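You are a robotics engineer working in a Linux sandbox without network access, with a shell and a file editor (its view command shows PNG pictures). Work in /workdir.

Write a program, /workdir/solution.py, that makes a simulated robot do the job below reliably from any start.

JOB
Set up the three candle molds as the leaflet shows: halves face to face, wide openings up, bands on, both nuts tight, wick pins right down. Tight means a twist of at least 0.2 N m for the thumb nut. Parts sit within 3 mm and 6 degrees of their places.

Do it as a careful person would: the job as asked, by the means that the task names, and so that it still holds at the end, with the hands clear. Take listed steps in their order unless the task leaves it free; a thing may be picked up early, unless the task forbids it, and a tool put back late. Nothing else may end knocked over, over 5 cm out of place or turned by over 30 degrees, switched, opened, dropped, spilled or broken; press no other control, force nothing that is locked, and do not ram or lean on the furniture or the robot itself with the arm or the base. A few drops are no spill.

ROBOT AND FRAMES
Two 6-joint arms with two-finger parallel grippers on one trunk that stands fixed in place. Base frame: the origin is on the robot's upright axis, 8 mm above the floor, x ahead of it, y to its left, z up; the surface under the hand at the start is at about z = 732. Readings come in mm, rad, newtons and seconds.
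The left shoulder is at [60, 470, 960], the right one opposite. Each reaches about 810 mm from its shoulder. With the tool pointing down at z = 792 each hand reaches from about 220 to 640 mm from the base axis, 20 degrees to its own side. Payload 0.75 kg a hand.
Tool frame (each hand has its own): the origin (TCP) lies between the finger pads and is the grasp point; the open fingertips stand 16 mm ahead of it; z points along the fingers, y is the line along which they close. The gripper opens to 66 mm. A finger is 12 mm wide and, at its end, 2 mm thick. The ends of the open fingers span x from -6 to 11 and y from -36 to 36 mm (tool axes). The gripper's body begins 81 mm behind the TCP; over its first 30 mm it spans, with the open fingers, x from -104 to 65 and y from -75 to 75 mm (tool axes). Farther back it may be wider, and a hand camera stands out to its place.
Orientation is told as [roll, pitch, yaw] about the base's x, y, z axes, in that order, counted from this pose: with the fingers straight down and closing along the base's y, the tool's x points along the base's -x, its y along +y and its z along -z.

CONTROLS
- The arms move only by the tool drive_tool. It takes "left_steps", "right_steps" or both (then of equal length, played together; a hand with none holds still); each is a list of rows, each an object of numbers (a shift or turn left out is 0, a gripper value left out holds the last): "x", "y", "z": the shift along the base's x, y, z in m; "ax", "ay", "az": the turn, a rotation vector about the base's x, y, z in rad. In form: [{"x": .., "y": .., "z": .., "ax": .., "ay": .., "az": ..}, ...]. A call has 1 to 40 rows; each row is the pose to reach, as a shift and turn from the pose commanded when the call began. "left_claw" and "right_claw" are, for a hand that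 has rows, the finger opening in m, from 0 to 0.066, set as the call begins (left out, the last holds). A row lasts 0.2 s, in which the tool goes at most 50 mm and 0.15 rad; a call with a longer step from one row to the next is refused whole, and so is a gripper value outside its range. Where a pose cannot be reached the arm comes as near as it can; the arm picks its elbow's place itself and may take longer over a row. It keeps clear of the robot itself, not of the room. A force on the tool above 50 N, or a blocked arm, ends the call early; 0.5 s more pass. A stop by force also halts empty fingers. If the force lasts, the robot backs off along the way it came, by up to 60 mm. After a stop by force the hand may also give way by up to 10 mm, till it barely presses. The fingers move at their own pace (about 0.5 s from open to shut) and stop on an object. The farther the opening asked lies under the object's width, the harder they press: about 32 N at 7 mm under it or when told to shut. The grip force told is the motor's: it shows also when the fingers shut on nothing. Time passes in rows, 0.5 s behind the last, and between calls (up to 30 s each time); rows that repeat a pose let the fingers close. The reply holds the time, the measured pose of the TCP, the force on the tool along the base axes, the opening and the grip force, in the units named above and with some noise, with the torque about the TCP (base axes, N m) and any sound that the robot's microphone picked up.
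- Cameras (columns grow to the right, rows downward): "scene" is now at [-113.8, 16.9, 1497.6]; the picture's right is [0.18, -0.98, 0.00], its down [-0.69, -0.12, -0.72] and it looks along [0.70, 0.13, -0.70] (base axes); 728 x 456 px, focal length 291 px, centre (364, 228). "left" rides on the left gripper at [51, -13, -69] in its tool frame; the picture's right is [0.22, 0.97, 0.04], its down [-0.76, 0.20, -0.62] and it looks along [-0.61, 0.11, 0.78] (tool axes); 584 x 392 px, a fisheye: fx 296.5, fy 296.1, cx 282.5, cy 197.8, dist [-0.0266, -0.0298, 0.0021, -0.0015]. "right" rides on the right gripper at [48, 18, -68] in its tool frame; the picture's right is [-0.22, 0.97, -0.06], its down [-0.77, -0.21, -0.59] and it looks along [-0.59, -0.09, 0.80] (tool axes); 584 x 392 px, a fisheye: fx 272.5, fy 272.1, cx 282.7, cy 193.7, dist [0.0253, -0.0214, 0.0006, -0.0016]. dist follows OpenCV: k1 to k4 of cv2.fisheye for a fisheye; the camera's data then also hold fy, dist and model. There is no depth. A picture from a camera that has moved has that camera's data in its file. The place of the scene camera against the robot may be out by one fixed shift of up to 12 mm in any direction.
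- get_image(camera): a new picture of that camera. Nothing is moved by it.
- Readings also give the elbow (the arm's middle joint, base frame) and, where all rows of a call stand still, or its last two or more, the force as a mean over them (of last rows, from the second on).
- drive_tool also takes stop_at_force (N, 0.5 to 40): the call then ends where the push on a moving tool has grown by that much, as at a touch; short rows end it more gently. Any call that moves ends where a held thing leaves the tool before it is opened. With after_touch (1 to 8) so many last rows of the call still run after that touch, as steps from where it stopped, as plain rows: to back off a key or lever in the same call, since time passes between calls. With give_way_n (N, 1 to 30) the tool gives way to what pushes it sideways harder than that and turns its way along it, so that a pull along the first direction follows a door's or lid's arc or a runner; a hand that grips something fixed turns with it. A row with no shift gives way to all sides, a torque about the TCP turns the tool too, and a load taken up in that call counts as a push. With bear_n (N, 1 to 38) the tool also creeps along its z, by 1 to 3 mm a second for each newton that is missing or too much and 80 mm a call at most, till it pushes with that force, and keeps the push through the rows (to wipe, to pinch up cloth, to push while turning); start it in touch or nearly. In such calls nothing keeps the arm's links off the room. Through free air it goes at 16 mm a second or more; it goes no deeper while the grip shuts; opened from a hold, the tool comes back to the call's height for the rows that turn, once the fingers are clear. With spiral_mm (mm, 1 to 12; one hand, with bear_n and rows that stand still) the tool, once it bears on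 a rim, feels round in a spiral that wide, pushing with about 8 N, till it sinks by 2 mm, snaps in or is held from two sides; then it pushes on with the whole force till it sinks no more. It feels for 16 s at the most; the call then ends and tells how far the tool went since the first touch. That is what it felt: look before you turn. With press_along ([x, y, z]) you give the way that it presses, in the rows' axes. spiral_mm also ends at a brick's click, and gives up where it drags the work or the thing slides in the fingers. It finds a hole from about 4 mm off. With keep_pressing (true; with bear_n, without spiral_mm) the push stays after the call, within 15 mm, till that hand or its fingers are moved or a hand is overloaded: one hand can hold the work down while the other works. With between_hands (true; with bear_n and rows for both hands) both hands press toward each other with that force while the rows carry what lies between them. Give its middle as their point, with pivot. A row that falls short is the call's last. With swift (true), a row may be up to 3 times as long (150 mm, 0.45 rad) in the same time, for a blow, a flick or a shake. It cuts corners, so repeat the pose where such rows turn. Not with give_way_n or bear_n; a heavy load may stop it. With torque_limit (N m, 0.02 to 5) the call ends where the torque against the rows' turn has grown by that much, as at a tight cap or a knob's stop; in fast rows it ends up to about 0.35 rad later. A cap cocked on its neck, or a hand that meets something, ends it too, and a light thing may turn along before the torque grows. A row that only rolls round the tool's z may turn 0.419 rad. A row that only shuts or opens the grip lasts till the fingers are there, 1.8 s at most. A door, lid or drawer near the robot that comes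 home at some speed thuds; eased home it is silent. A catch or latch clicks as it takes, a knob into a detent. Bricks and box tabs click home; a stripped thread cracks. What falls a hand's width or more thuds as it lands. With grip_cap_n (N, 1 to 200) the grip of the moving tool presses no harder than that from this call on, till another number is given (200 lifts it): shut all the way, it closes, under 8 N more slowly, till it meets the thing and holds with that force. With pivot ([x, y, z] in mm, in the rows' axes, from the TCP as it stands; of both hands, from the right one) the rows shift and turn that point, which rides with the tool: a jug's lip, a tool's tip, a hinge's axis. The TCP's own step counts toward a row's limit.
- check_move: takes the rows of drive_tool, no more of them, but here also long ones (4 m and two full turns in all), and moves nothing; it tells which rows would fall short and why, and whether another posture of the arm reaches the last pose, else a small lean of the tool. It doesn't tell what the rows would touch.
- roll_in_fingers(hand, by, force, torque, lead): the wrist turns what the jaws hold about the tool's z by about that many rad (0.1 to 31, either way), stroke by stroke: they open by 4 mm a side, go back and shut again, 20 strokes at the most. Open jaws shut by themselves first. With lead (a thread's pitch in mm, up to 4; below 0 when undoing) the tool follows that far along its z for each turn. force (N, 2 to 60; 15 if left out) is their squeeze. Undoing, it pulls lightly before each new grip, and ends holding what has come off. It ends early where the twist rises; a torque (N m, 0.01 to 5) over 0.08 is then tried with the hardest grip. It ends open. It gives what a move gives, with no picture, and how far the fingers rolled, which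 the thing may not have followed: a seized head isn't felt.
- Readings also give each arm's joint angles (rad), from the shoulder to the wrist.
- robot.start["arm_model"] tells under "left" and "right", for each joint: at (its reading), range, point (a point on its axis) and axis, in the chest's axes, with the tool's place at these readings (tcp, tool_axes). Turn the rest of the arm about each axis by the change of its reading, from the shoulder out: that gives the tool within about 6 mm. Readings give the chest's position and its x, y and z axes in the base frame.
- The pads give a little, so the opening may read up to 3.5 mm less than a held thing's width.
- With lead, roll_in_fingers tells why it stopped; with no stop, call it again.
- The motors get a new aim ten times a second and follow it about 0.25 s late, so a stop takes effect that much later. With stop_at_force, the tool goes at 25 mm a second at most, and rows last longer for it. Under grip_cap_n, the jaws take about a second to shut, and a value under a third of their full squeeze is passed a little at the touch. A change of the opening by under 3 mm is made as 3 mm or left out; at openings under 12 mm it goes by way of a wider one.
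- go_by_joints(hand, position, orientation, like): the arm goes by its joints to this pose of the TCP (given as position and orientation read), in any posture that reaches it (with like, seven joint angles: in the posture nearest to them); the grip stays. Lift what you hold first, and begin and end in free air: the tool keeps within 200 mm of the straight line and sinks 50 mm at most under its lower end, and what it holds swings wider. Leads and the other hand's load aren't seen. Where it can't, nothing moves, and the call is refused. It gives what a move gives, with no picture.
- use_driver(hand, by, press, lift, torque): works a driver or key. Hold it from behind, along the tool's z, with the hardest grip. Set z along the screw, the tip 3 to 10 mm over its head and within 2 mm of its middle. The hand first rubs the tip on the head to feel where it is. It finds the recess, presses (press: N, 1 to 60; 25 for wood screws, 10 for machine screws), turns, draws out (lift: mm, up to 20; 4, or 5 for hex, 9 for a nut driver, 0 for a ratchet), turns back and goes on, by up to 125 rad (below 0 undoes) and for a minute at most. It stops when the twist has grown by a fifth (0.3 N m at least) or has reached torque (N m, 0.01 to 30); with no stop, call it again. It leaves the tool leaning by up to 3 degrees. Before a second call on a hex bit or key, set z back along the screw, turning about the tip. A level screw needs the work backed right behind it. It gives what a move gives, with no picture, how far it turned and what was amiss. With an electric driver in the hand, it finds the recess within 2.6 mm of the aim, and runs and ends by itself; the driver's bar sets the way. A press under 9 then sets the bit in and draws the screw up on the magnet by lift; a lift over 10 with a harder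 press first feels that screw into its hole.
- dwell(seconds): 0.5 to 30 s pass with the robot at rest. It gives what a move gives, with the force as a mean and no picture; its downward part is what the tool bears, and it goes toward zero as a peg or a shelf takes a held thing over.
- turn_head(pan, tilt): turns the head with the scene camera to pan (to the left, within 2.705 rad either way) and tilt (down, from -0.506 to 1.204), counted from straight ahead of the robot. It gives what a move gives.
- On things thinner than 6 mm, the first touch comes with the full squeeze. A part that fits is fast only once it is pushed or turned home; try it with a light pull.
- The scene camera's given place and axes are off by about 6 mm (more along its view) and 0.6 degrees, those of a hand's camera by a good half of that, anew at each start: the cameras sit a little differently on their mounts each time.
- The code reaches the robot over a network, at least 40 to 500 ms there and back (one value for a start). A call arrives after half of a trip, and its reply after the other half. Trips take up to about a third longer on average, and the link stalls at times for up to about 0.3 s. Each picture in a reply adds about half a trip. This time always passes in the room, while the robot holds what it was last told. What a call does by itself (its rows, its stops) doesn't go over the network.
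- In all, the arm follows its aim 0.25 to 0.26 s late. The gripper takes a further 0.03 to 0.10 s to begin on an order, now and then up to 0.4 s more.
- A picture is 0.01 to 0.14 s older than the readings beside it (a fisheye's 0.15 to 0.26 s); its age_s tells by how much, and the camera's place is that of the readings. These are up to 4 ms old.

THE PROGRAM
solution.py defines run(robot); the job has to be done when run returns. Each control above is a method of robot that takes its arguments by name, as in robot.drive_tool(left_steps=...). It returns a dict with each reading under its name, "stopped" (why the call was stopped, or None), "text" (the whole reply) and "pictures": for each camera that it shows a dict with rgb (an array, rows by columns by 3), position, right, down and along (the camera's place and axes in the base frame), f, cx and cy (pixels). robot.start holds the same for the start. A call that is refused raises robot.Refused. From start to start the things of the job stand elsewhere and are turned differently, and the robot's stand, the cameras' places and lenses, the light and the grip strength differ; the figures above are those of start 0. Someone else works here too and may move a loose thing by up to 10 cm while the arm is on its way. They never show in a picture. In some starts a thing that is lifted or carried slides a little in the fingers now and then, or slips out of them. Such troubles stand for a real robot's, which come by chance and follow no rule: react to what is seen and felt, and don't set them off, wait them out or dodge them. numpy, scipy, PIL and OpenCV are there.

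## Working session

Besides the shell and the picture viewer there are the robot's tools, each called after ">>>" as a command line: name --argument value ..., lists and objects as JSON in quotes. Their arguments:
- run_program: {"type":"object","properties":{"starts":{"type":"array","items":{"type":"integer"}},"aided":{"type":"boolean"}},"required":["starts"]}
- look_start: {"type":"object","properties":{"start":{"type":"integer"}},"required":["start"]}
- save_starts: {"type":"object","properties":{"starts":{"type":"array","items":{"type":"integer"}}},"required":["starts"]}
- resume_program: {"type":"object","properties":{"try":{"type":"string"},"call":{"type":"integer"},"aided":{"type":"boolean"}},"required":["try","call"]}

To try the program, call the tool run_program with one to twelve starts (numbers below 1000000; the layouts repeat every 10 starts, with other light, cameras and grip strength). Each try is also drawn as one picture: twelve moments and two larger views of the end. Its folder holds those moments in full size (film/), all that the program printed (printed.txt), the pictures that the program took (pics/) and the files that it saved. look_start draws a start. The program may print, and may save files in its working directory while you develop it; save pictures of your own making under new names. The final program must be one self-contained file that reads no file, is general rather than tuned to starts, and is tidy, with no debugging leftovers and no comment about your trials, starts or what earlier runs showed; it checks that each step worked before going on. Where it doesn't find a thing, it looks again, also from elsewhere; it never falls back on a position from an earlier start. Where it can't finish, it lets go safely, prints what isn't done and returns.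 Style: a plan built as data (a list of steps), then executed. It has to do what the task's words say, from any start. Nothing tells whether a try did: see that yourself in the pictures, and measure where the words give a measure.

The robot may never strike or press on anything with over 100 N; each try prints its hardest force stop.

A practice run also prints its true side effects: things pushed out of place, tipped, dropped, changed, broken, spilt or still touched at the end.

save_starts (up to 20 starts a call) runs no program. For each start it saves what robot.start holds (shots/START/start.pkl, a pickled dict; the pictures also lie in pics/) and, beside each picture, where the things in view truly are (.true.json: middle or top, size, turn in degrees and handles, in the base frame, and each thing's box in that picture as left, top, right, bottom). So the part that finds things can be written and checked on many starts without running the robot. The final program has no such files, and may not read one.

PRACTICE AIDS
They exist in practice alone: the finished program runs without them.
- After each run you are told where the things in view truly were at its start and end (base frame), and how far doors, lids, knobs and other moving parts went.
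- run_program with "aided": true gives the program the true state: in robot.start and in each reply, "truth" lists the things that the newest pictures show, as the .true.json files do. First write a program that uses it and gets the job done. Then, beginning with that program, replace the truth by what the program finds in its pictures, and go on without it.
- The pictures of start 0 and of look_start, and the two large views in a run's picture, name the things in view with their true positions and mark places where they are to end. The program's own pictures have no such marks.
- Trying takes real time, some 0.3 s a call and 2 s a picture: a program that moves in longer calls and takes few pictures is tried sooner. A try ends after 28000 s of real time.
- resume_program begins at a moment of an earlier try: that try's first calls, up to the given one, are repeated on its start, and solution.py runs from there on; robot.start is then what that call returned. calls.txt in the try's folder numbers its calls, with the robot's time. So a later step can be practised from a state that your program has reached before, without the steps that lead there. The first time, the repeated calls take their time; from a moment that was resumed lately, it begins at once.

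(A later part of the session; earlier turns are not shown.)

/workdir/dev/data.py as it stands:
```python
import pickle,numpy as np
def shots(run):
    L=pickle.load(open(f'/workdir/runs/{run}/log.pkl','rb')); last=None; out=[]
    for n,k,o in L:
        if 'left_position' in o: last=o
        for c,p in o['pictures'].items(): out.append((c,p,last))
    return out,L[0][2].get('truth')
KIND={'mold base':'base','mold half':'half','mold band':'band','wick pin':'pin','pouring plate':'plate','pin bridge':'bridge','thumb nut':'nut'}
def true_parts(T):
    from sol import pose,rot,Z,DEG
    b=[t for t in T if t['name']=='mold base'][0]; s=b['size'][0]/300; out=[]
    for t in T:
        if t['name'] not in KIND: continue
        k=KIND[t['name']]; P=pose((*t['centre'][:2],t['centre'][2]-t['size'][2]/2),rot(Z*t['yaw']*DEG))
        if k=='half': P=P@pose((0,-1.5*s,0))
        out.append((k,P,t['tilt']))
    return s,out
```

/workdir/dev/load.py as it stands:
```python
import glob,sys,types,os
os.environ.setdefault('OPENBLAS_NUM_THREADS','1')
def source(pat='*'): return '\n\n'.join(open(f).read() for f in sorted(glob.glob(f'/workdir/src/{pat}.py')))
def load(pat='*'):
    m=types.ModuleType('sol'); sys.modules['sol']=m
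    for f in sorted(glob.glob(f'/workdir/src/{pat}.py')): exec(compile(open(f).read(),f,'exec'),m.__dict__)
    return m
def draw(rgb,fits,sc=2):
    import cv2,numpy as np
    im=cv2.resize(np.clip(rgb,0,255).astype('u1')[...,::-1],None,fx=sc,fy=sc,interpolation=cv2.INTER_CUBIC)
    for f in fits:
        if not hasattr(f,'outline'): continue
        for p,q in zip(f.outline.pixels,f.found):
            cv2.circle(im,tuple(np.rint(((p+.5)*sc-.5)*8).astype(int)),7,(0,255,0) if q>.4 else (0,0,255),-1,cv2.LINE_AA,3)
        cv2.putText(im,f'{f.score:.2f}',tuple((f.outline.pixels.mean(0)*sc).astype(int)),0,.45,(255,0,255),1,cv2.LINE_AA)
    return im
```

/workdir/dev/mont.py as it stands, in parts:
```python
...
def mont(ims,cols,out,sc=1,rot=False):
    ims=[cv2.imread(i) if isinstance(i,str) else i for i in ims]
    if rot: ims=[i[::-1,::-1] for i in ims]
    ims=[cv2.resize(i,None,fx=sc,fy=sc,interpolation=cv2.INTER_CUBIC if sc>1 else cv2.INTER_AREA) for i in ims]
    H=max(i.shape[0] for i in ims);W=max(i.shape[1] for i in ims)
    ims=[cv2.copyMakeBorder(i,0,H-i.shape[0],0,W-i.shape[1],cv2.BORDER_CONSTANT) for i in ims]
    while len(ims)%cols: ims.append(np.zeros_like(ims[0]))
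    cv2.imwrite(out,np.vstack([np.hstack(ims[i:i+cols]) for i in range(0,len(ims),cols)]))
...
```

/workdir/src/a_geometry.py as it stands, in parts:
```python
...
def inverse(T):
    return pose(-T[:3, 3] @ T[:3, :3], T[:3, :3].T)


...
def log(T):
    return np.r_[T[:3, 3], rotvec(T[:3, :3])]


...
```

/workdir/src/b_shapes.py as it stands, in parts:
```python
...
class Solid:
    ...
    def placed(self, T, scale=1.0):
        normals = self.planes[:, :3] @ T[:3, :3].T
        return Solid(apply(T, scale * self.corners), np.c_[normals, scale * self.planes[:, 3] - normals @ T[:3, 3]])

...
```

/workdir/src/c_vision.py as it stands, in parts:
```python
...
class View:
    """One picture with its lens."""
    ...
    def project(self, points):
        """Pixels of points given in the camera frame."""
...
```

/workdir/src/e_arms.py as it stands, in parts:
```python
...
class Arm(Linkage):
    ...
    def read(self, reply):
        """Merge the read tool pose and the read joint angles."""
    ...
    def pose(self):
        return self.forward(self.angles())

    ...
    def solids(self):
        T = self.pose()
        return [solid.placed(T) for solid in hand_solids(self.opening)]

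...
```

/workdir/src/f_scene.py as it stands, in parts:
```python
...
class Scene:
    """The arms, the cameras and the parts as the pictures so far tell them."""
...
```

```bash
cd /workdir && cat src/f_scene.py src/g_rig.py dev/harness.py dev/build.py dev/x_settle.py
```

```text
# --------------------------------------------------------------------------
# Keeping track of the parts
# --------------------------------------------------------------------------

WORK_AREA = np.array([(x, y, 0.0) for x in range(200, 830, 8) for y in range(-680, 700, 8)])
KEEP_SCORE, NEW_SCORE = 0.55, 0.68


class Scene:
    """The arms, the cameras and the parts as the pictures so far tell them."""

    def __init__(self, start):
        self.belief = Belief()
        self.kit = Kit(self.belief)
        self.arms = [Arm(self.belief, start, side) for side in HANDS]
        self.parts = []

    def named(self, name):
        return [part for part in self.parts if part.name == name]

    def drop(self, part):
        for child in self.parts:
            if child.parent is part:
                child.attach(None)
        self.parts.remove(part)
        part.forget()

    def screens(self, camera, but=None):
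        to_camera = inverse(camera.pose())
        screens = [solid.placed(to_camera) for arm in self.arms
                   for solid in arm.solids()[:len(FINGERS) if camera is arm.camera else None]]
        for part in self.parts:
            if part is not but and part.trust > 0:
                T = to_camera @ part.pose()
                screens += [solid.placed(T) for solid in part.shape.solids]
        return screens

    def expect(self, part, camera):
        """A part's pose in the camera frame, its Jacobian, and the covariance to search within."""
        T, J = part.seen_from(camera)
        J = J + np.outer(np.r_[inverse(T)[:3, 3], 0, 0, 0] / self.kit.scale, self.kit.own()[0])
        return T, J, 1.5 * J @ self.belief.cov @ J.T + 9 * self.fit_error(part, T)

    @staticmethod
    def fit_error(part, T):
        """The error that a fitted pose has however clear its edges are."""
        ray = inverse(T)[:3, 3] - part.shape.middle
        error = spread(0.0005 * norm(ray), 0.1 * norm(ray) / norm(part.shape.high - part.shape.low))
        error[:3, :3] += 0.003 ** 2 * np.outer(ray, ray)
        A = adjoint(pose(part.shape.middle))
        return A @ error @ A.T

    def learn(self, part, camera, fit):
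        scale = self.kit.scale
        soften = np.linalg.inv(3 * np.eye(6) + fit.information @ self.fit_error(part, fit.T))

        def compare():
            T, J, _ = self.expect(part, camera)
            return log(inverse(T) @ pose(fit.T[:3, 3] * self.kit.scale / scale, fit.T[:3, :3])), J

        self.belief.absorb(compare, soften @ fit.information, soften @ fit.gradient)

    def follow(self, view, camera):
        """Correct the known parts by a picture; gives the fits of those that it should show."""
        fits = {}
        for part in sorted(self.parts, key=lambda part: (KINDS[part.name].count > 1, -part.trust)):
            T, _, cov = self.expect(part, camera)
            if not view.shows(apply(T, part.shape.points)).any():
                continue
            screens = self.screens(camera, part)
            fit = match(view, part.shape, T, cov, screens)
            if fit.extent < 25 or fit.share < 0.15:
                continue
            if part.seat is None and part.parent is None and view.lens is not None and fit.share > 0.6:
                fit = self.try_twins(part, view, T, cov, screens, fit)
            fits[part] = fit
            if fit.merit() > KEEP_SCORE and fit.surprise < 30:
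                self.learn(part, camera, fit)
                part.trust = min(3, part.trust + (fit.share > 0.5 and fit.score > NEW_SCORE))
            elif fit.share > 0.6 and fit.extent > 80:
                part.trust -= 1
        for part in list(self.parts):
            if part.trust < 0 and part.parent is None:
                self.drop(part)
        return fits

    def try_twins(self, part, view, T, cov, screens, fit):
        for R in KINDS[part.name].twins:
            swap = pose(part.shape.middle - R @ part.shape.middle, R)
            A = adjoint(inverse(swap))
            other = Fit(view, part.shape, T @ swap, A @ cov @ A.T, screens, fit.T @ swap)
            part.doubt = 0.8 * getattr(part, "doubt", 0) + (other.score - fit.score) * fit.extent
            if part.doubt > 0:
                part.value, part.doubt = part.value @ swap, -part.doubt
                part.renew(A @ part.own(), A @ self.fit_error(part, T) @ A.T * 25)
                return other
        return fit

    def discover(self, view, camera, name, fallen=False):
        """Add the parts of that name that the picture shows and that aren't known yet."""
        kind, found = KINDS[name], {}
        shape = self.kit.shape(name)
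        rests = [pose((self.kit.table + kind.raised / 2 - (shape.corners @ R[2]).min()) * Z, rot(yaw * DEG * Z) @ R)
                 for R in kind.rests[:None if fallen else 1]
                 for yaw in (kind.yaws[:1] if name == "pin" and R[2, 2] == 1 else kind.yaws)]
        screens = self.screens(camera)
        fits, tried = [], []
        for T in search(view, camera.pose(), shape, rests, WORK_AREA, screens):
            middle = apply(T, shape.middle)
            if len(tried) < 40 and sum(norm(middle - other) < 25 for other in tried) < 4:
                tried.append(middle)
                guess = inverse(camera.pose()) @ T
                cov = resting_cov(self.kit, name, T, 8, kind.yaws.step + 1)
                ray = inverse(guess)[:3, 3] - shape.middle
                cov[:3, :3] += np.outer(ray, ray) * (self.belief.cov[0, 0] + self.belief.cov[1, 1] / (ray @ ray))
                fit = Fit(view, shape, guess, cov, in_the_way(screens, apply(guess, shape.points)), reach=5)
                fits.append((fit, T))
        for fit, T in sorted(fits, key=lambda pair: -pair[0].merit() - 0.1 * pair[0].share):
            middle = apply(T, shape.middle)
            if (fit.merit() > NEW_SCORE and fit.share > 0.6 and len(found) < kind.count
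                    and all(norm(part.middle() - middle) > 22 for part in self.named(name))):
                part = Part(self.kit, name, T)
                part.trust = 1
                self.parts.append(part)
                self.learn(part, camera, fit)
                found[part] = fit
        return found
# --------------------------------------------------------------------------
# Driving the robot and taking pictures
# --------------------------------------------------------------------------

class Trouble(Exception):
    """Something didn't work; the step may be tried again."""


class Rig(Scene):
    def __init__(self, robot):
        super().__init__(robot.start)
        self.robot, self.head = robot, None

    def other(self, arm):
        return self.arms[arm is self.arms[0]]

    def call(self, control, **arguments):
        reply = getattr(self.robot, control)(**arguments)
        for arm in self.arms:
            arm.read(reply)
        return reply

    def play(self, commands, openings=None, **options):
        """Send each arm its commands, a row each, and set the openings given."""
        count = max(map(len, commands.values()))
        table = {arm: [arm.command] + list(qs) + [qs[-1]] * (count - len(qs)) for arm, qs in commands.items()}
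        rows = {arm: [] for arm in table}
        for i in range(count):
            pieces = max(arm.stride(qs[i], qs[i + 1], 49, 0.147) for arm, qs in table.items())
            for arm, qs in table.items():
                rows[arm] += list(np.linspace(qs[i], qs[i + 1], pieces + 1)[1:])
        for arm, opening in (openings or {}).items():
            options[arm.side + "_claw"] = float(np.clip(opening, 0, WIDE_OPEN)) / 1000
        for first in range(0, max(map(len, rows.values())), 40):
            steps = {arm.side + "_steps": arm.rows(qs[first:first + 40]) for arm, qs in rows.items()}
            reply = self.call("drive_tool", **steps, **options)
            if reply["stopped"]:
                for arm in rows:
                    arm.command = arm.reading + arm.sag(arm.reading) + arm.trim
                raise Trouble("the move was stopped: " + reply["stopped"])
        return reply

    def move(self, paths, openings=None, gain=0.6):
        """Follow paths of true joint angles and come to rest; with a gain, they end in free air."""
        reply = self.play({arm: arm.commands(path + path[-1:]) for arm, path in paths.items()}, openings)
        for arm, path in paths.items():
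            arm.note_lag(path[-1], gain)
        return reply

    def picture(self, camera):
        return View(self.robot.get_image(camera=camera)["pictures"][camera])
# ---- development harness ----
import pickle as _pk, sys as _sys, types as _ty, time as _tm, traceback as _tb, os as _os, base64 as _b64, zlib as _zl
np.set_printoptions(precision=1, suppress=True, linewidth=250, legacy='1.25')
class _Dev: n=0; clock=0; out=None; log=[]; root='.'; pics=True
def note(*a):
    s=' '.join(f'{x:.2f}' if isinstance(x,(float,np.floating)) else ('['+' '.join(f'{v:.1f}' for v in x.ravel())+']') if isinstance(x,np.ndarray) else str(x) for x in a)
    print(f'{_Dev.n} {_Dev.clock:.0f}s {s}',file=_Dev.out,flush=True)
def overlay(view,fits,tag,solids=()):
    if not _Dev.pics: return
    sc=2; im=cv2.resize(np.clip(view.rgb,0,255).astype('u1')[...,::-1],None,fx=sc,fy=sc,interpolation=cv2.INTER_CUBIC)
    for s in solids:
        if s.centre[2]>20: cv2.polylines(im,[cv2.convexHull(((view.project(s.corners)+.5)*sc).astype(np.int32))],True,(0,255,255),1)
    for f in fits:
        if not hasattr(f,'outline'): continue
        for p,q in zip(f.outline.pixels,f.found):
            cv2.circle(im,tuple(np.rint(((p+.5)*sc-.5)*8).astype(int).tolist()),7,(0,255,0) if q>.4 else (0,0,255),-1,cv2.LINE_AA,3)
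        cv2.putText(im,f'{f.score:.2f}',tuple((f.outline.pixels.max(0)*sc).astype(int).tolist()),0,.5,(255,0,255),1,cv2.LINE_AA)
    cv2.putText(im,f'{_Dev.n} {tag}',(5,20),0,.7,(255,255,255),2)
    cv2.imwrite(f'{_Dev.root}/o{_Dev.n:04d}.jpg',im,[cv2.IMWRITE_JPEG_QUALITY,85])
class _Rec:
    def __init__(s,r): s.r=r; s.start=r.start; s.Refused=r.Refused; s.keep('start',{},r.start)
    def keep(s,name,k,o):
        _Dev.log.append((name,k,{**o,'pictures':{c:{a:b for a,b in p.items() if a!='rgb'} for c,p in o['pictures'].items()}},_Dev.n))
    def __getattr__(s,name):
        def f(**k):
            o=getattr(s.r,name)(**k); _Dev.n+=1; _Dev.clock=o.get('clock',_Dev.clock); s.keep(name,k,o)
            odd=[l for l in o['text'].split('\n') if l and not l.startswith(('clock','left_','right_','left joints','right joints','chest','head pan'))]
            if odd and name!='get_image': note('TEXT',' | '.join(odd)[:400])
            return o
        return f
def _register():
    m=_ty.ModuleType('sol'); m.__dict__.update({k:v for k,v in globals().items() if k!='__name__'})
    for v in list(globals().values()):
        if isinstance(v,type) and v.__module__==Scene.__module__ and v is not Scene: v.__module__='sol'
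    Scene.__module__='sol'; _sys.modules['sol']=m
def checkpoint(job,tag):
    r=job.robot; job.robot=None
    try: open(f'{_Dev.root}/c{_Dev.n:04d}.ck','wb').write(_zl.compress(_pk.dumps(job)))
    finally: job.robot=r
    note('=====',tag,'cpu',round(_tm.process_time()))
def run(robot):
    _register(); _Dev.out=open('trace.txt','w'); rec=_Rec(robot)
    try:
        job=None
        if _STATE: job=_pk.loads(_zl.decompress(_b64.b64decode(_STATE))); job.robot=rec; _Dev.n=_CALL
        _main(rec,job)
    except Exception:
        note(_tb.format_exc()); print(_tb.format_exc()[-600:])
    finally: _pk.dump(_Dev.log,open('log.pkl','wb'))
"""build.py [main=dev/x.py] [ck=runs/../cNNNN.ck] | final"""
import sys,base64,re; sys.path.insert(0,'/workdir/dev')
from load import source
a=dict(x.split('=') if '=' in x else (x,1) for x in sys.argv[1:]); s=source()
if 'final' in a: s=''.join(l for l in s.splitlines(True) if not l.rstrip().endswith('# DEV'))
else:
    s+='\n\n'+open('/workdir/dev/harness.py').read()+'\n'+open(a.get('main','/workdir/dev/main.py')).read()
    s+=f"\n_UNTIL={int(a.get('until',999))}\n"
    s+=f"_STATE={base64.b64encode(open(a['ck'],'rb').read())!r}\n_CALL={int(a['ck'][-7:-3])}\n" if 'ck' in a else '_STATE=None\n'
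compile(s,'solution.py','exec'); open('/workdir/solution.py','w').write(s); print(len(s.splitlines()),'lines',len(s),'bytes')
def _main(robot,job):
    g=Rig(robot); L,R=g.arms; rng=np.random.default_rng(0); rec=[]
    def tool(p,lean,yaw,roll=0): return pose(p,rot(yaw*DEG*Z)@rot(-lean*DEG*Y)@TOOL_DOWN@rot(roll*DEG*Z))
    def go(P,**k): g.move({a:a.swing(a.angles(),a.joints(T)) for a,T in P.items()},**k)
    for roll,op in((0,66),(90,30),(150,30),(-90,66)):
        go({L:tool((400,170,1000),0,-40,roll),R:tool((380,-60,1120),120,80)},openings={L:op}); g.picture('right')
    def err(a,T):
        A=a.pose(); return np.r_[apply(A,inverse(T)[:3,:3]@(-90*Z))-(T[:3,3]-90*Z),A[:3,3]-T[:3,3],rotvec(A[:3,:3]@T[:3,:3].T)*1e3]
    for P0 in ({L:tool((290,60,980),20,0),R:tool((330,-330,980),0,0)},):
        for scheme in 'ABCD'*4:
            P={a:shifted(T,rng.normal(size=3)*5) for a,T in P0.items()}
            go({a:shifted(T,40*Z+rng.normal(size=3)*15) for a,T in P.items()}); g.move({a:a.line(a.pose(),T) for a,T in P.items()})
            E=[[err(a,P[a]) for a in g.arms]]
            for i in range(5):
                if scheme=='A':
                    g.move({a:[a.joints(T)] for a,T in P.items()})
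                elif scheme=='B':
                    W={a:np.sign(a.joints(shifted(T,-Z))-a.joints(T)+1e-9) for a,T in P.items()}
                    g.move({a:[a.joints(T)-W[a]*.005,a.joints(T)-W[a]*.005,a.joints(T)-W[a]*.002,a.joints(T)] for a,T in P.items()})
                elif scheme=='C':
                    g.move({a:[a.joints(T)+k*.001 for k in(4,4,-4,-4,3,3,-2,-2,0)] for a,T in P.items()})
                else:
                    C={}
                    for a,T in P.items():
                        c=a.commands([a.joints(T)])[0]-a.friction*a.way; a.way=np.zeros(6)
                        C[a]=[c+(a.friction+.004)*(1-k/12)*np.cos(np.pi*k/2) for k in range(13)]
                    g.play(C)
                    for a,T in P.items(): a.note_lag(a.joints(T))
                E.append([err(a,P[a]) for a in g.arms])
            for d in(3,6):
                g.move({a:a.line(shifted(T,-(d-3)*Z),shifted(T,-d*Z),1.1) for a,T in P.items()},gain=0); E.append([err(a,shifted(P[a],-d*Z)) for a in g.arms])
            rec.append((scheme,np.array(E))); note(scheme,*[x*1e3 for a in g.arms for x in(a.trim,a.friction)])
    _pk.dump(rec,open('rec.pkl','wb'))
```

```bash
cd /workdir && python3 -c "
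import pickle,numpy as np
np.set_printoptions(precision=2,suppress=True,linewidth=200)
for s in (0,8):
    rec=pickle.load(open(f'runs/010_start{s}/rec.pkl','rb'))
    for sc in 'ABCD':
        E=np.array([e for k,e in rec if k==sc])
        print(s,sc); print(np.sqrt((E**2).mean((0,2))))
"; cat runs/010_start0/trace.txt | head -30; ls runs/010_start0 runs/010_start0/pics; cat dev/t_hand.py dev/load.py dev/mont.py
```

```text
0 A
[[0.96 0.62 1.22 0.75 0.51 1.22 5.11 3.   2.94]
 [0.81 0.39 0.65 0.62 0.32 0.65 2.24 2.69 3.96]
 [0.53 0.71 0.56 0.43 0.58 0.56 2.61 2.61 2.55]
 [0.8  0.49 0.61 0.57 0.46 0.61 3.13 3.57 3.59]
 [0.53 0.43 0.72 0.44 0.29 0.72 3.84 2.31 3.29]
 [0.76 0.65 0.55 0.66 0.41 0.55 3.01 2.33 2.3 ]
 [0.33 0.87 0.9  0.31 0.75 0.9  2.81 0.98 2.25]
 [0.54 0.89 1.14 0.45 0.81 1.14 2.7  1.83 2.33]]
0 B
[[0.88 0.72 0.74 0.83 0.76 0.74 2.58 2.53 2.98]
 [0.75 0.89 0.92 0.73 0.81 0.92 2.79 2.89 3.11]
 [0.46 0.9  0.67 0.3  0.71 0.67 2.85 3.47 1.46]
 [0.3  0.22 0.55 0.38 0.23 0.55 1.13 2.1  2.32]
 [0.57 0.39 0.37 0.44 0.39 0.37 1.05 2.63 2.5 ]
 [0.55 0.41 0.86 0.55 0.28 0.86 2.66 2.24 2.25]
 [0.68 0.72 0.57 0.6  0.58 0.57 2.45 1.32 3.53]
 [0.64 0.74 1.09 0.59 0.61 1.09 2.61 1.85 3.64]]
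0 C
[[0.54 0.62 0.73 0.46 0.44 0.73 3.68 2.65 3.71]
 [0.63 0.73 0.94 0.52 0.57 0.94 3.27 3.28 3.5 ]
 [0.77 0.62 0.67 0.62 0.55 0.67 1.97 2.55 2.6 ]
 [0.41 0.93 0.78 0.32 0.66 0.77 3.24 2.11 3.13]
 [0.56 0.49 0.93 0.44 0.43 0.93 1.45 2.15 2.15]
 [0.71 0.53 1.13 0.58 0.47 1.13 2.33 1.76 2.27]
 [0.7  0.76 0.79 0.54 0.66 0.79 2.09 2.77 3.12]
 [0.91 0.64 0.9  0.76 0.55 0.9  2.35 1.92 2.68]]
0 D
[[0.69 1.04 0.76 0.53 0.81 0.76 2.94 3.66 2.45]
 [0.71 0.58 0.92 0.56 0.46 0.92 2.26 2.95 2.17]
 [0.6  0.7  0.35 0.43 0.55 0.35 2.21 2.28 2.83]
 [0.41 0.55 0.45 0.34 0.42 0.45 2.04 1.21 3.25]
 [0.32 0.43 0.32 0.28 0.39 0.32 1.14 1.37 2.14]
 [0.52 0.52 0.68 0.44 0.36 0.68 2.02 1.14 2.14]
 [0.48 0.57 0.72 0.32 0.35 0.72 3.18 2.3  1.04]
 [0.73 0.65 1.1  0.48 0.4  1.1  3.44 3.21 1.77]]
8 A
[[0.69 0.85 2.05 0.69 0.79 2.05 4.31 2.94 3.58]
 [0.45 0.7  0.73 0.43 0.63 0.73 3.23 1.91 2.75]
 [0.79 0.83 0.31 0.7  0.81 0.31 1.59 1.6  3.07]
 [0.67 0.52 1.35 0.59 0.54 1.35 3.1  2.74 1.95]
 [0.85 0.78 1.   0.69 0.79 1.   2.   3.11 2.74]
 [0.38 0.61 0.96 0.36 0.61 0.96 2.39 2.74 3.75]
 [0.48 0.91 0.9  0.3  0.67 0.9  3.22 2.25 3.12]
 [0.49 0.82 1.07 0.43 0.64 1.07 3.01 1.87 3.47]]
8 B
[[0.8  0.91 1.89 0.86 0.93 1.89 2.36 2.15 4.38]
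 [1.16 0.96 1.13 1.18 0.76 1.13 2.89 3.26 2.83]
 [0.95 0.85 1.91 0.92 0.68 1.91 3.39 1.94 2.76]
 [1.19 1.04 1.59 1.01 0.82 1.59 4.56 2.54 2.17]
 [1.21 0.5  0.87 1.04 0.55 0.87 1.91 2.4  1.72]
 [0.66 0.76 1.14 0.7  0.71 1.14 2.14 2.09 4.21]
 [0.69 0.93 0.73 0.6  0.72 0.73 2.77 2.18 3.77]
 [0.55 0.9  1.01 0.53 0.64 1.01 3.48 1.64 3.7 ]]
8 C
[[1.2  1.14 2.19 0.99 0.88 2.18 4.32 3.79 3.05]
 [1.26 1.19 1.97 1.19 1.1  1.97 3.64 1.82 2.16]
 [1.25 0.88 1.37 1.16 0.83 1.38 2.63 2.84 1.85]
 [1.06 1.   1.49 0.99 0.92 1.49 2.23 2.52 2.5 ]
 [1.14 1.09 1.28 1.08 1.04 1.28 2.38 2.28 1.89]
 [0.76 1.47 1.37 0.88 1.24 1.37 3.95 2.73 3.07]
 [0.56 0.61 1.13 0.56 0.53 1.13 1.95 1.28 3.53]
 [0.98 0.66 1.37 0.84 0.63 1.37 2.04 2.78 3.16]]
8 D
[[1.69 1.38 2.14 1.63 1.3  2.13 3.67 2.64 2.72]
 [0.68 1.03 1.36 0.65 0.8  1.36 3.77 1.8  3.66]
 [0.91 0.66 1.13 0.81 0.67 1.14 0.9  2.72 3.19]
 [0.75 1.01 1.14 0.66 0.72 1.14 3.5  2.78 3.39]
 [0.54 0.86 0.71 0.45 0.67 0.71 3.22 1.59 2.23]
 [0.58 0.87 1.04 0.52 0.68 1.04 2.35 1.34 2.7 ]
 [0.8  1.84 1.71 0.63 1.43 1.71 4.87 2.24 1.78]
 [0.65 1.35 1.19 0.56 1.13 1.19 3.21 1.44 2.35]]
17 41s A [0.8 -2.0 2.2 1.3 -1.4 0.9] [2.1 10.8 5.1 2.5 2.5 2.3] [2.6 1.0 -0.4 -1.0 -1.8 2.1] [1.5 9.9 6.5 4.1 3.1 3.0]
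26 56s B [0.9 1.5 0.6 2.1 0.3 -1.8] [2.3 11.0 4.8 2.4 1.8 2.1] [3.2 2.3 2.5 -2.9 -3.0 4.7] [2.0 9.7 6.3 3.7 3.0 3.2]
35 77s C [0.7 0.3 0.8 3.7 -0.8 -1.0] [2.3 10.6 5.0 2.2 2.0 2.1] [-0.5 3.2 2.3 -1.7 -4.0 -2.7] [1.7 9.7 6.4 3.2 2.4 2.4]
44 100s D [-1.3 0.5 0.8 6.4 -0.7 -3.1] [2.1 10.8 4.9 2.2 2.0 1.7] [-0.1 1.7 2.6 -1.3 -2.4 -0.9] [1.9 9.8 6.2 3.0 2.6 2.3]
53 112s A [1.1 2.1 0.3 2.7 -0.6 1.8] [2.0 11.2 4.5 2.4 1.5 1.6] [-0.8 2.9 4.0 -2.5 -3.0 1.7] [2.3 9.2 6.0 3.0 2.8 2.7]
62 128s B [0.9 1.8 -0.4 4.7 -1.2 -2.2] [1.8 11.2 4.1 2.8 1.8 1.8] [-1.1 1.0 5.1 -2.5 -4.2 -3.1] [3.0 9.0 5.8 3.0 3.0 3.1]
71 148s C [1.7 1.4 -1.4 5.5 0.4 -0.6] [1.6 10.6 4.4 3.1 2.2 1.2] [-1.9 4.0 2.2 -1.1 -2.9 -0.6] [3.0 8.9 5.9 3.2 3.4 2.7]
80 171s D [-0.2 3.5 1.1 5.6 1.0 -0.9] [1.6 10.8 4.9 3.0 2.4 1.2] [-0.4 1.8 4.0 -1.1 -4.3 1.2] [3.0 9.1 5.8 2.9 3.3 2.6]
89 183s A [1.1 0.4 0.7 2.1 0.4 -0.1] [1.7 11.8 6.1 2.6 3.3 1.3] [-1.4 0.7 4.1 0.4 -5.0 -0.5] [2.5 9.0 6.0 2.3 2.7 1.5]
98 199s B [1.4 1.7 -0.6 1.0 0.7 -0.9] [2.2 11.6 5.4 2.9 2.6 1.6] [0.9 0.5 5.0 -0.9 -4.5 0.5] [2.2 8.2 6.3 2.1 2.9 1.2]
107 219s C [1.2 0.6 5.2 1.4 -1.9 0.7] [2.2 11.6 5.8 2.6 1.5 1.7] [-3.7 2.3 3.9 -0.6 -5.5 -4.9] [2.4 8.6 6.1 2.4 3.2 1.8]
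116 243s D [0.7 -0.1 0.3 1.8 -1.5 -1.4] [2.1 11.6 5.9 2.6 1.7 1.7] [-1.3 1.3 3.7 -1.6 -4.5 0.1] [2.6 8.4 6.1 2.3 3.3 1.8]
125 255s A [-0.9 2.3 -0.0 2.7 -1.1 0.0] [1.9 11.7 6.2 2.4 1.7 1.9] [-1.7 1.2 5.1 -0.6 -5.4 -2.9] [2.3 8.4 6.2 1.8 2.7 1.4]
134 270s B [2.9 1.6 1.3 1.9 -2.3 3.6] [2.1 11.6 6.2 2.8 2.2 1.6] [0.9 2.7 3.8 -2.5 -3.5 4.0] [2.7 8.7 6.2 1.4 2.7 2.1]
143 290s C [1.8 1.3 1.1 1.5 -0.6 2.9] [2.0 11.4 6.9 2.8 2.6 1.9] [-2.1 2.2 4.4 -0.8 -5.8 -1.5] [2.7 8.6 6.5 1.6 2.1 2.4]
152 314s D [1.1 -2.1 0.5 3.3 -0.3 1.7] [2.1 11.4 7.1 2.7 3.0 1.9] [-0.3 0.6 3.7 -1.4 -5.2 -0.6] [2.6 8.4 6.4 1.5 2.7 2.5]
runs/010_start0:
calls.txt
film
film.png
log.pkl
pics
printed.txt
rec.pkl
solution.py
trace.txt

runs/010_start0/pics:
000_left.json
000_left.png
000_right.json
000_right.png
000_scene.json
000_scene.png
003_right.json
003_right.png
005_right.json
005_right.png
008_right.json
008_right.png
011_right.json
011_right.png
import sys,time; sys.path.insert(0,'dev')
from load import *; m=load('[a-f]*'); from sol import *
from data import *; from mont import mont
ims=[]
def wire(im,v,solids,sc):
    for s in solids:
        P=((v.project(s.corners)+.5)*sc).astype(np.int32); cv2.polylines(im,[cv2.convexHull(P)],True,(0,255,255),1)
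L=pickle.load(open('runs/008_start0/log.pkl','rb')); S,T=shots('008_start0'); sc=Scene(L[0][2])
sc.arms[0].offset.value=np.array([-5.9,3.1,-3.1,17.9,-30.8,-14.9])/1e3; sc.arms[1].offset.value=np.array([-8.3,2.7,-6.7,18.2,49.2,38.8])/1e3
sc.arms[0].camera.value[:3,3]+=[.7,-2.4,-4.2]; sc.arms[1].camera.value[:3,3]+=[-3.8,1,-1.2]
C=[]
for run in('008_start0','005_start0','007_start0','004_start0','003_start0'):
  for c,p,r in shots(run)[0]:
    if c=='scene': continue
    for b in sc.arms: b.read(r)
    a,o=sc.arms if c=='left' else sc.arms[::-1]
    q=apply(inverse(a.camera.pose())@o.pose(),[[0,0,-90.]]); v=View(p)
    if v.shows(q,25)[0] and not hidden(q,[s.placed(inverse(a.camera.pose())) for s in a.solids()[:4]])[0]: C.append((norm(q),v,[s.placed(inverse(a.camera.pose())) for s in o.solids()]))
for d,v,so in sorted(C,key=lambda x:x[0])[:4]:
    im=draw(v.rgb*1.6,[],1.6); wire(im,v,so,1.6); ims.append(im)
mont(ims,2,'v/a.png')
import glob,sys,types,os
os.environ.setdefault('OPENBLAS_NUM_THREADS','1')
def source(pat='*'): return '\n\n'.join(open(f).read() for f in sorted(glob.glob(f'/workdir/src/{pat}.py')))
def load(pat='*'):
    m=types.ModuleType('sol'); sys.modules['sol']=m
    for f in sorted(glob.glob(f'/workdir/src/{pat}.py')): exec(compile(open(f).read(),f,'exec'),m.__dict__)
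    return m
def draw(rgb,fits,sc=2):
    import cv2,numpy as np
    im=cv2.resize(np.clip(rgb,0,255).astype('u1')[...,::-1],None,fx=sc,fy=sc,interpolation=cv2.INTER_CUBIC)
    for f in fits:
        if not hasattr(f,'outline'): continue
        for p,q in zip(f.outline.pixels,f.found):
            cv2.circle(im,tuple(np.rint(((p+.5)*sc-.5)*8).astype(int)),7,(0,255,0) if q>.4 else (0,0,255),-1,cv2.LINE_AA,3)
        cv2.putText(im,f'{f.score:.2f}',tuple((f.outline.pixels.mean(0)*sc).astype(int)),0,.45,(255,0,255),1,cv2.LINE_AA)
    return im
import cv2,sys,numpy as np
def mont(ims,cols,out,sc=1,rot=False):
    ims=[cv2.imread(i) if isinstance(i,str) else i for i in ims]
    if rot: ims=[i[::-1,::-1] for i in ims]
    ims=[cv2.resize(i,None,fx=sc,fy=sc,interpolation=cv2.INTER_CUBIC if sc>1 else cv2.INTER_AREA) for i in ims]
    H=max(i.shape[0] for i in ims);W=max(i.shape[1] for i in ims)
    ims=[cv2.copyMakeBorder(i,0,H-i.shape[0],0,W-i.shape[1],cv2.BORDER_CONSTANT) for i in ims]
    while len(ims)%cols: ims.append(np.zeros_like(ims[0]))
    cv2.imwrite(out,np.vstack([np.hstack(ims[i:i+cols]) for i in range(0,len(ims),cols)]))
if __name__=='__main__':
    mont(sys.argv[5:],int(sys.argv[2]),sys.argv[1],float(sys.argv[3]),int(sys.argv[4]))
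```

```bash
cd /workdir && cat > dev/t_hand.py <<'E'
import sys,time,pickle; sys.path.insert(0,'dev')
from load import *; m=load('[a-f]*'); from sol import *
from mont import mont
ims=[]
def wire(im,v,solids,sc):
    for s in solids:
        P=((v.project(s.corners)+.5)*sc).astype(np.int32); cv2.polylines(im,[cv2.convexHull(P)],True,(0,255,255),1)
L=pickle.load(open('runs/010_start0/log.pkl','rb'))
def rgb(n,c): return cv2.imread(f'runs/010_start0/pics/{n:03d}_{c}.png')[...,::-1]
for c,p in L[0][2]['pictures'].items(): p['rgb']=rgb(0,c)
sc=Scene(L[0][2])
sc.arms[0].offset.value=np.array([-5.9,3.1,-3.1,17.9,-30.8,-14.9])/1e3; sc.arms[1].offset.value=np.array([-8.3,2.7,-6.7,18.2,49.2,38.8])/1e3
sc.arms[0].camera.value[:3,3]+=[.7,-2.4,-4.2]; sc.arms[1].camera.value[:3,3]+=[-3.8,1,-1.2]
for name,k,r,n in L[1:14]:
    if name=='drive_tool':
        for b in sc.arms: b.read(r)
    else:
        p=r['pictures']['right']; p['rgb']=rgb(n,'right'); v=View(p); o,a=sc.arms
        im=draw(v.rgb*1.6,[],1.5); wire(im,v,[s.placed(inverse(a.camera.pose())) for s in o.solids()],1.5); ims.append(im)
mont(ims,2,'v/a.png')
E
python3 dev/t_hand.py; head -5 runs/010_start0/calls.txt; ls -la --time-style=full-iso runs/010_start0 runs/009_start15
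```

```text
1 7.5 s drive_tool
2 7.8 s get_image
3 11.6 s drive_tool
4 11.8 s get_image
5 14.7 s drive_tool
runs/009_start15:
total 9176
drwxr-xr-x  4 agent agent    4096 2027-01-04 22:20:47.854538397 +0000 .
drwxr-xr-x 24 agent agent    4096 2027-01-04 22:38:48.470590057 +0000 ..
-rw-r--r--  1 agent agent     503 1970-01-01 00:00:00.000000000 +0000 calls.txt
drwxr-xr-x  2 agent agent    4096 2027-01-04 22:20:47.846538397 +0000 film
-rw-r--r--  1 agent agent 1393885 1970-01-01 00:00:00.000000000 +0000 film.png
-rw-r--r--  1 agent agent 7974154 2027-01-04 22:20:41.843139853 +0000 log.pkl
drwxr-xr-x  2 agent agent    4096 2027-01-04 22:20:41.832538727 +0000 pics
-rw-r--r--  1 agent agent       0 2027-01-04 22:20:06.469329962 +0000 printed.txt
-rw-r--r--  1 agent agent    3319 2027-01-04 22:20:06.206150710 +0000 solution.py

runs/010_start0:
total 2560
drwxr-xr-x  4 agent agent    4096 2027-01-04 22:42:03.842599397 +0000 .
drwxr-xr-x 24 agent agent    4096 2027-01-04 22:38:48.470590057 +0000 ..
-rw-r--r--  1 agent agent    3339 1970-01-01 00:00:00.000000000 +0000 calls.txt
drwxr-xr-x  2 agent agent    4096 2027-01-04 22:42:03.826599396 +0000 film
-rw-r--r--  1 agent agent 1682019 1970-01-01 00:00:00.000000000 +0000 film.png
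-rw-r--r--  1 agent agent  836961 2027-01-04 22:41:54.651080392 +0000 log.pkl
drwxr-xr-x  2 agent agent    4096 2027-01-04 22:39:07.262759814 +0000 pics
-rw-r--r--  1 agent agent       0 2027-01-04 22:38:48.207692390 +0000 printed.txt
-rw-r--r--  1 agent agent   19218 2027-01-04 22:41:54.650596701 +0000 rec.pkl
-rw-r--r--  1 agent agent   53049 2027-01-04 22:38:47.909820296 +0000 solution.py
-rw-r--r--  1 agent agent    1926 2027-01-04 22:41:54.647193726 +0000 trace.txt[ WARN:0@0.330] global loadsave.cpp:275 findDecoder imread_('runs/010_start0/pics/002_right.png'): can't open/read file: check file path/integrity
Traceback (most recent call last):
  File "/workdir/dev/t_hand.py", line 18, in <module>
    p=r['pictures']['right']; p['rgb']=rgb(n,'right'); v=View(p); o,a=sc.arms
                                       ~~~^^^^^^^^^^^
  File "/workdir/dev/t_hand.py", line 9, in rgb
    def rgb(n,c): return cv2.imread(f'runs/010_start0/pics/{n:03d}_{c}.png')[...,::-1]
                         ~~~~~~~~~~~~~~~~~~~~~~~~~~~~~~~~~~~~~~~~~~~~~~~~~~~^^^^^^^^^^
TypeError: 'NoneType' object is not subscriptable
```

```bash
cd /workdir && sed -i "s/p\['rgb'\]=rgb(n,'right')/p['rgb']=rgb(n+1,'right')/" dev/t_hand.py && python3 dev/t_hand.py && head -12 runs/010_start0/calls.txt
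```

```text
[ WARN:0@0.306] global loadsave.cpp:275 findDecoder imread_('runs/010_start0/pics/007_right.png'): can't open/read file: check file path/integrity
Traceback (most recent call last):
  File "/workdir/dev/t_hand.py", line 18, in <module>
    p=r['pictures']['right']; p['rgb']=rgb(n+1,'right'); v=View(p); o,a=sc.arms
                                       ~~~^^^^^^^^^^^^^
  File "/workdir/dev/t_hand.py", line 9, in rgb
    def rgb(n,c): return cv2.imread(f'runs/010_start0/pics/{n:03d}_{c}.png')[...,::-1]
                         ~~~~~~~~~~~~~~~~~~~~~~~~~~~~~~~~~~~~~~~~~~~~~~~~~~~^^^^^^^^^^
TypeError: 'NoneType' object is not subscriptable
```

```bash
cd /workdir && head -12 runs/010_start0/calls.txt; sed -i "s/p\['rgb'\]=rgb(n+1,'right')/p['rgb']=rgb([3,5,8,11][len(ims)],'right')/" dev/t_hand.py && python3 dev/t_hand.py
```

```text
1 7.5 s drive_tool
2 7.8 s get_image
3 11.6 s drive_tool
4 11.8 s get_image
5 14.7 s drive_tool
6 15.0 s get_image
7 22.8 s drive_tool
8 23.1 s get_image
9 30.4 s drive_tool
10 32.0 s drive_tool
11 33.2 s drive_tool
12 34.4 s drive_tool
```

View /workdir/v/a.png

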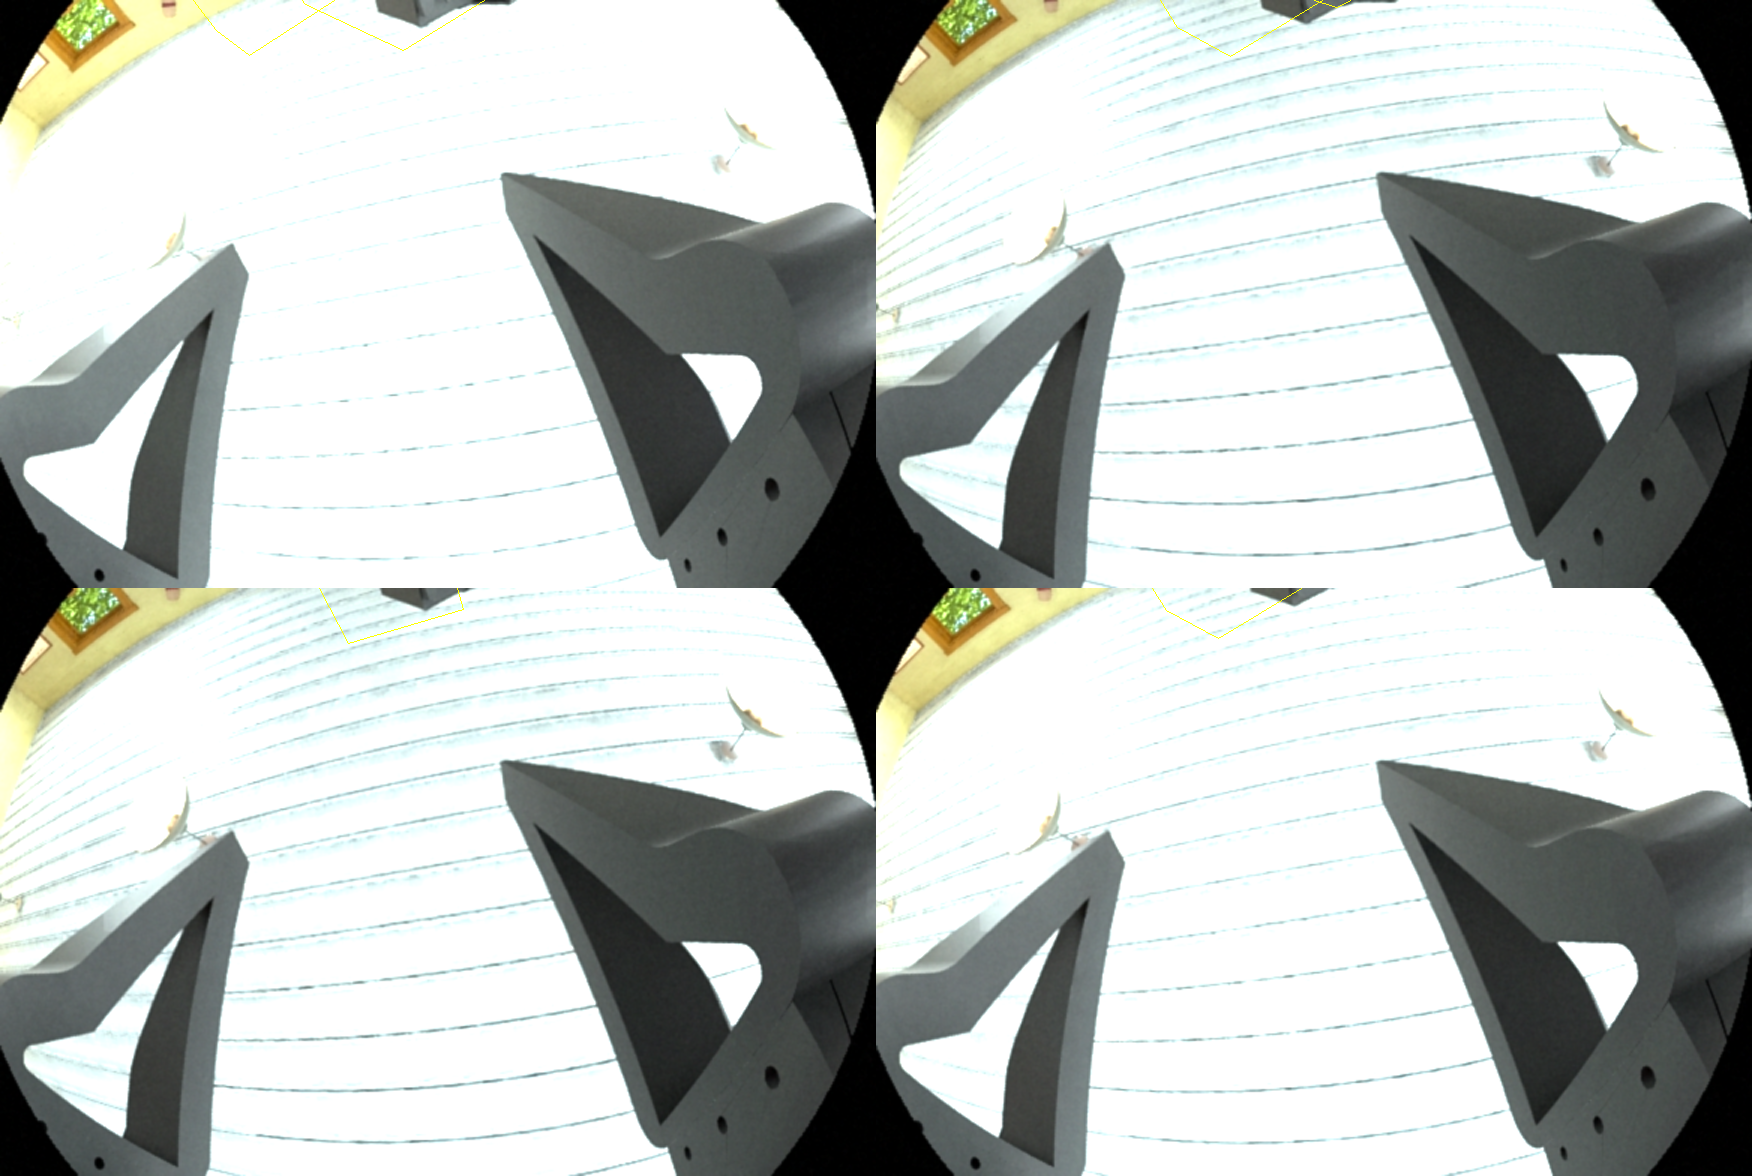

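```bash
cd /workdir && cat >> dev/t_hand.py <<'E'
sc2=Scene(L[0][2])
for a,b in zip(sc2.arms,sc.arms): a.offset.value=b.offset.value; a.camera.value=b.camera.value
v=View(L[0][2]['pictures']['scene']); im=draw(v.rgb*1.5,[],4)
for a in sc2.arms: wire(im,v,[s.placed(inverse(v.given)) for s in a.solids()],4)
f=sorted(glob.glob('runs/010_start0/film/*')); print(f)
g=cv2.imread(f[0]); print(g.shape)
mont([im[400:1300,700:2400],g],1,'v/a.png',0.8)
E
python3 dev/t_hand.py
```

```text
['runs/010_start0/film/00_0s.png', 'runs/010_start0/film/01_23s.png', 'runs/010_start0/film/02_48s.png', 'runs/010_start0/film/03_65s.png', 'runs/010_start0/film/04_83s.png', 'runs/010_start0/film/05_103s.png', 'runs/010_start0/film/06_131s.png', 'runs/010_start0/film/07_158s.png', 'runs/010_start0/film/08_188s.png', 'runs/010_start0/film/09_222s.png', 'runs/010_start0/film/10_279s.png', 'runs/010_start0/film/11_314s.png']
(400, 640, 3)
```

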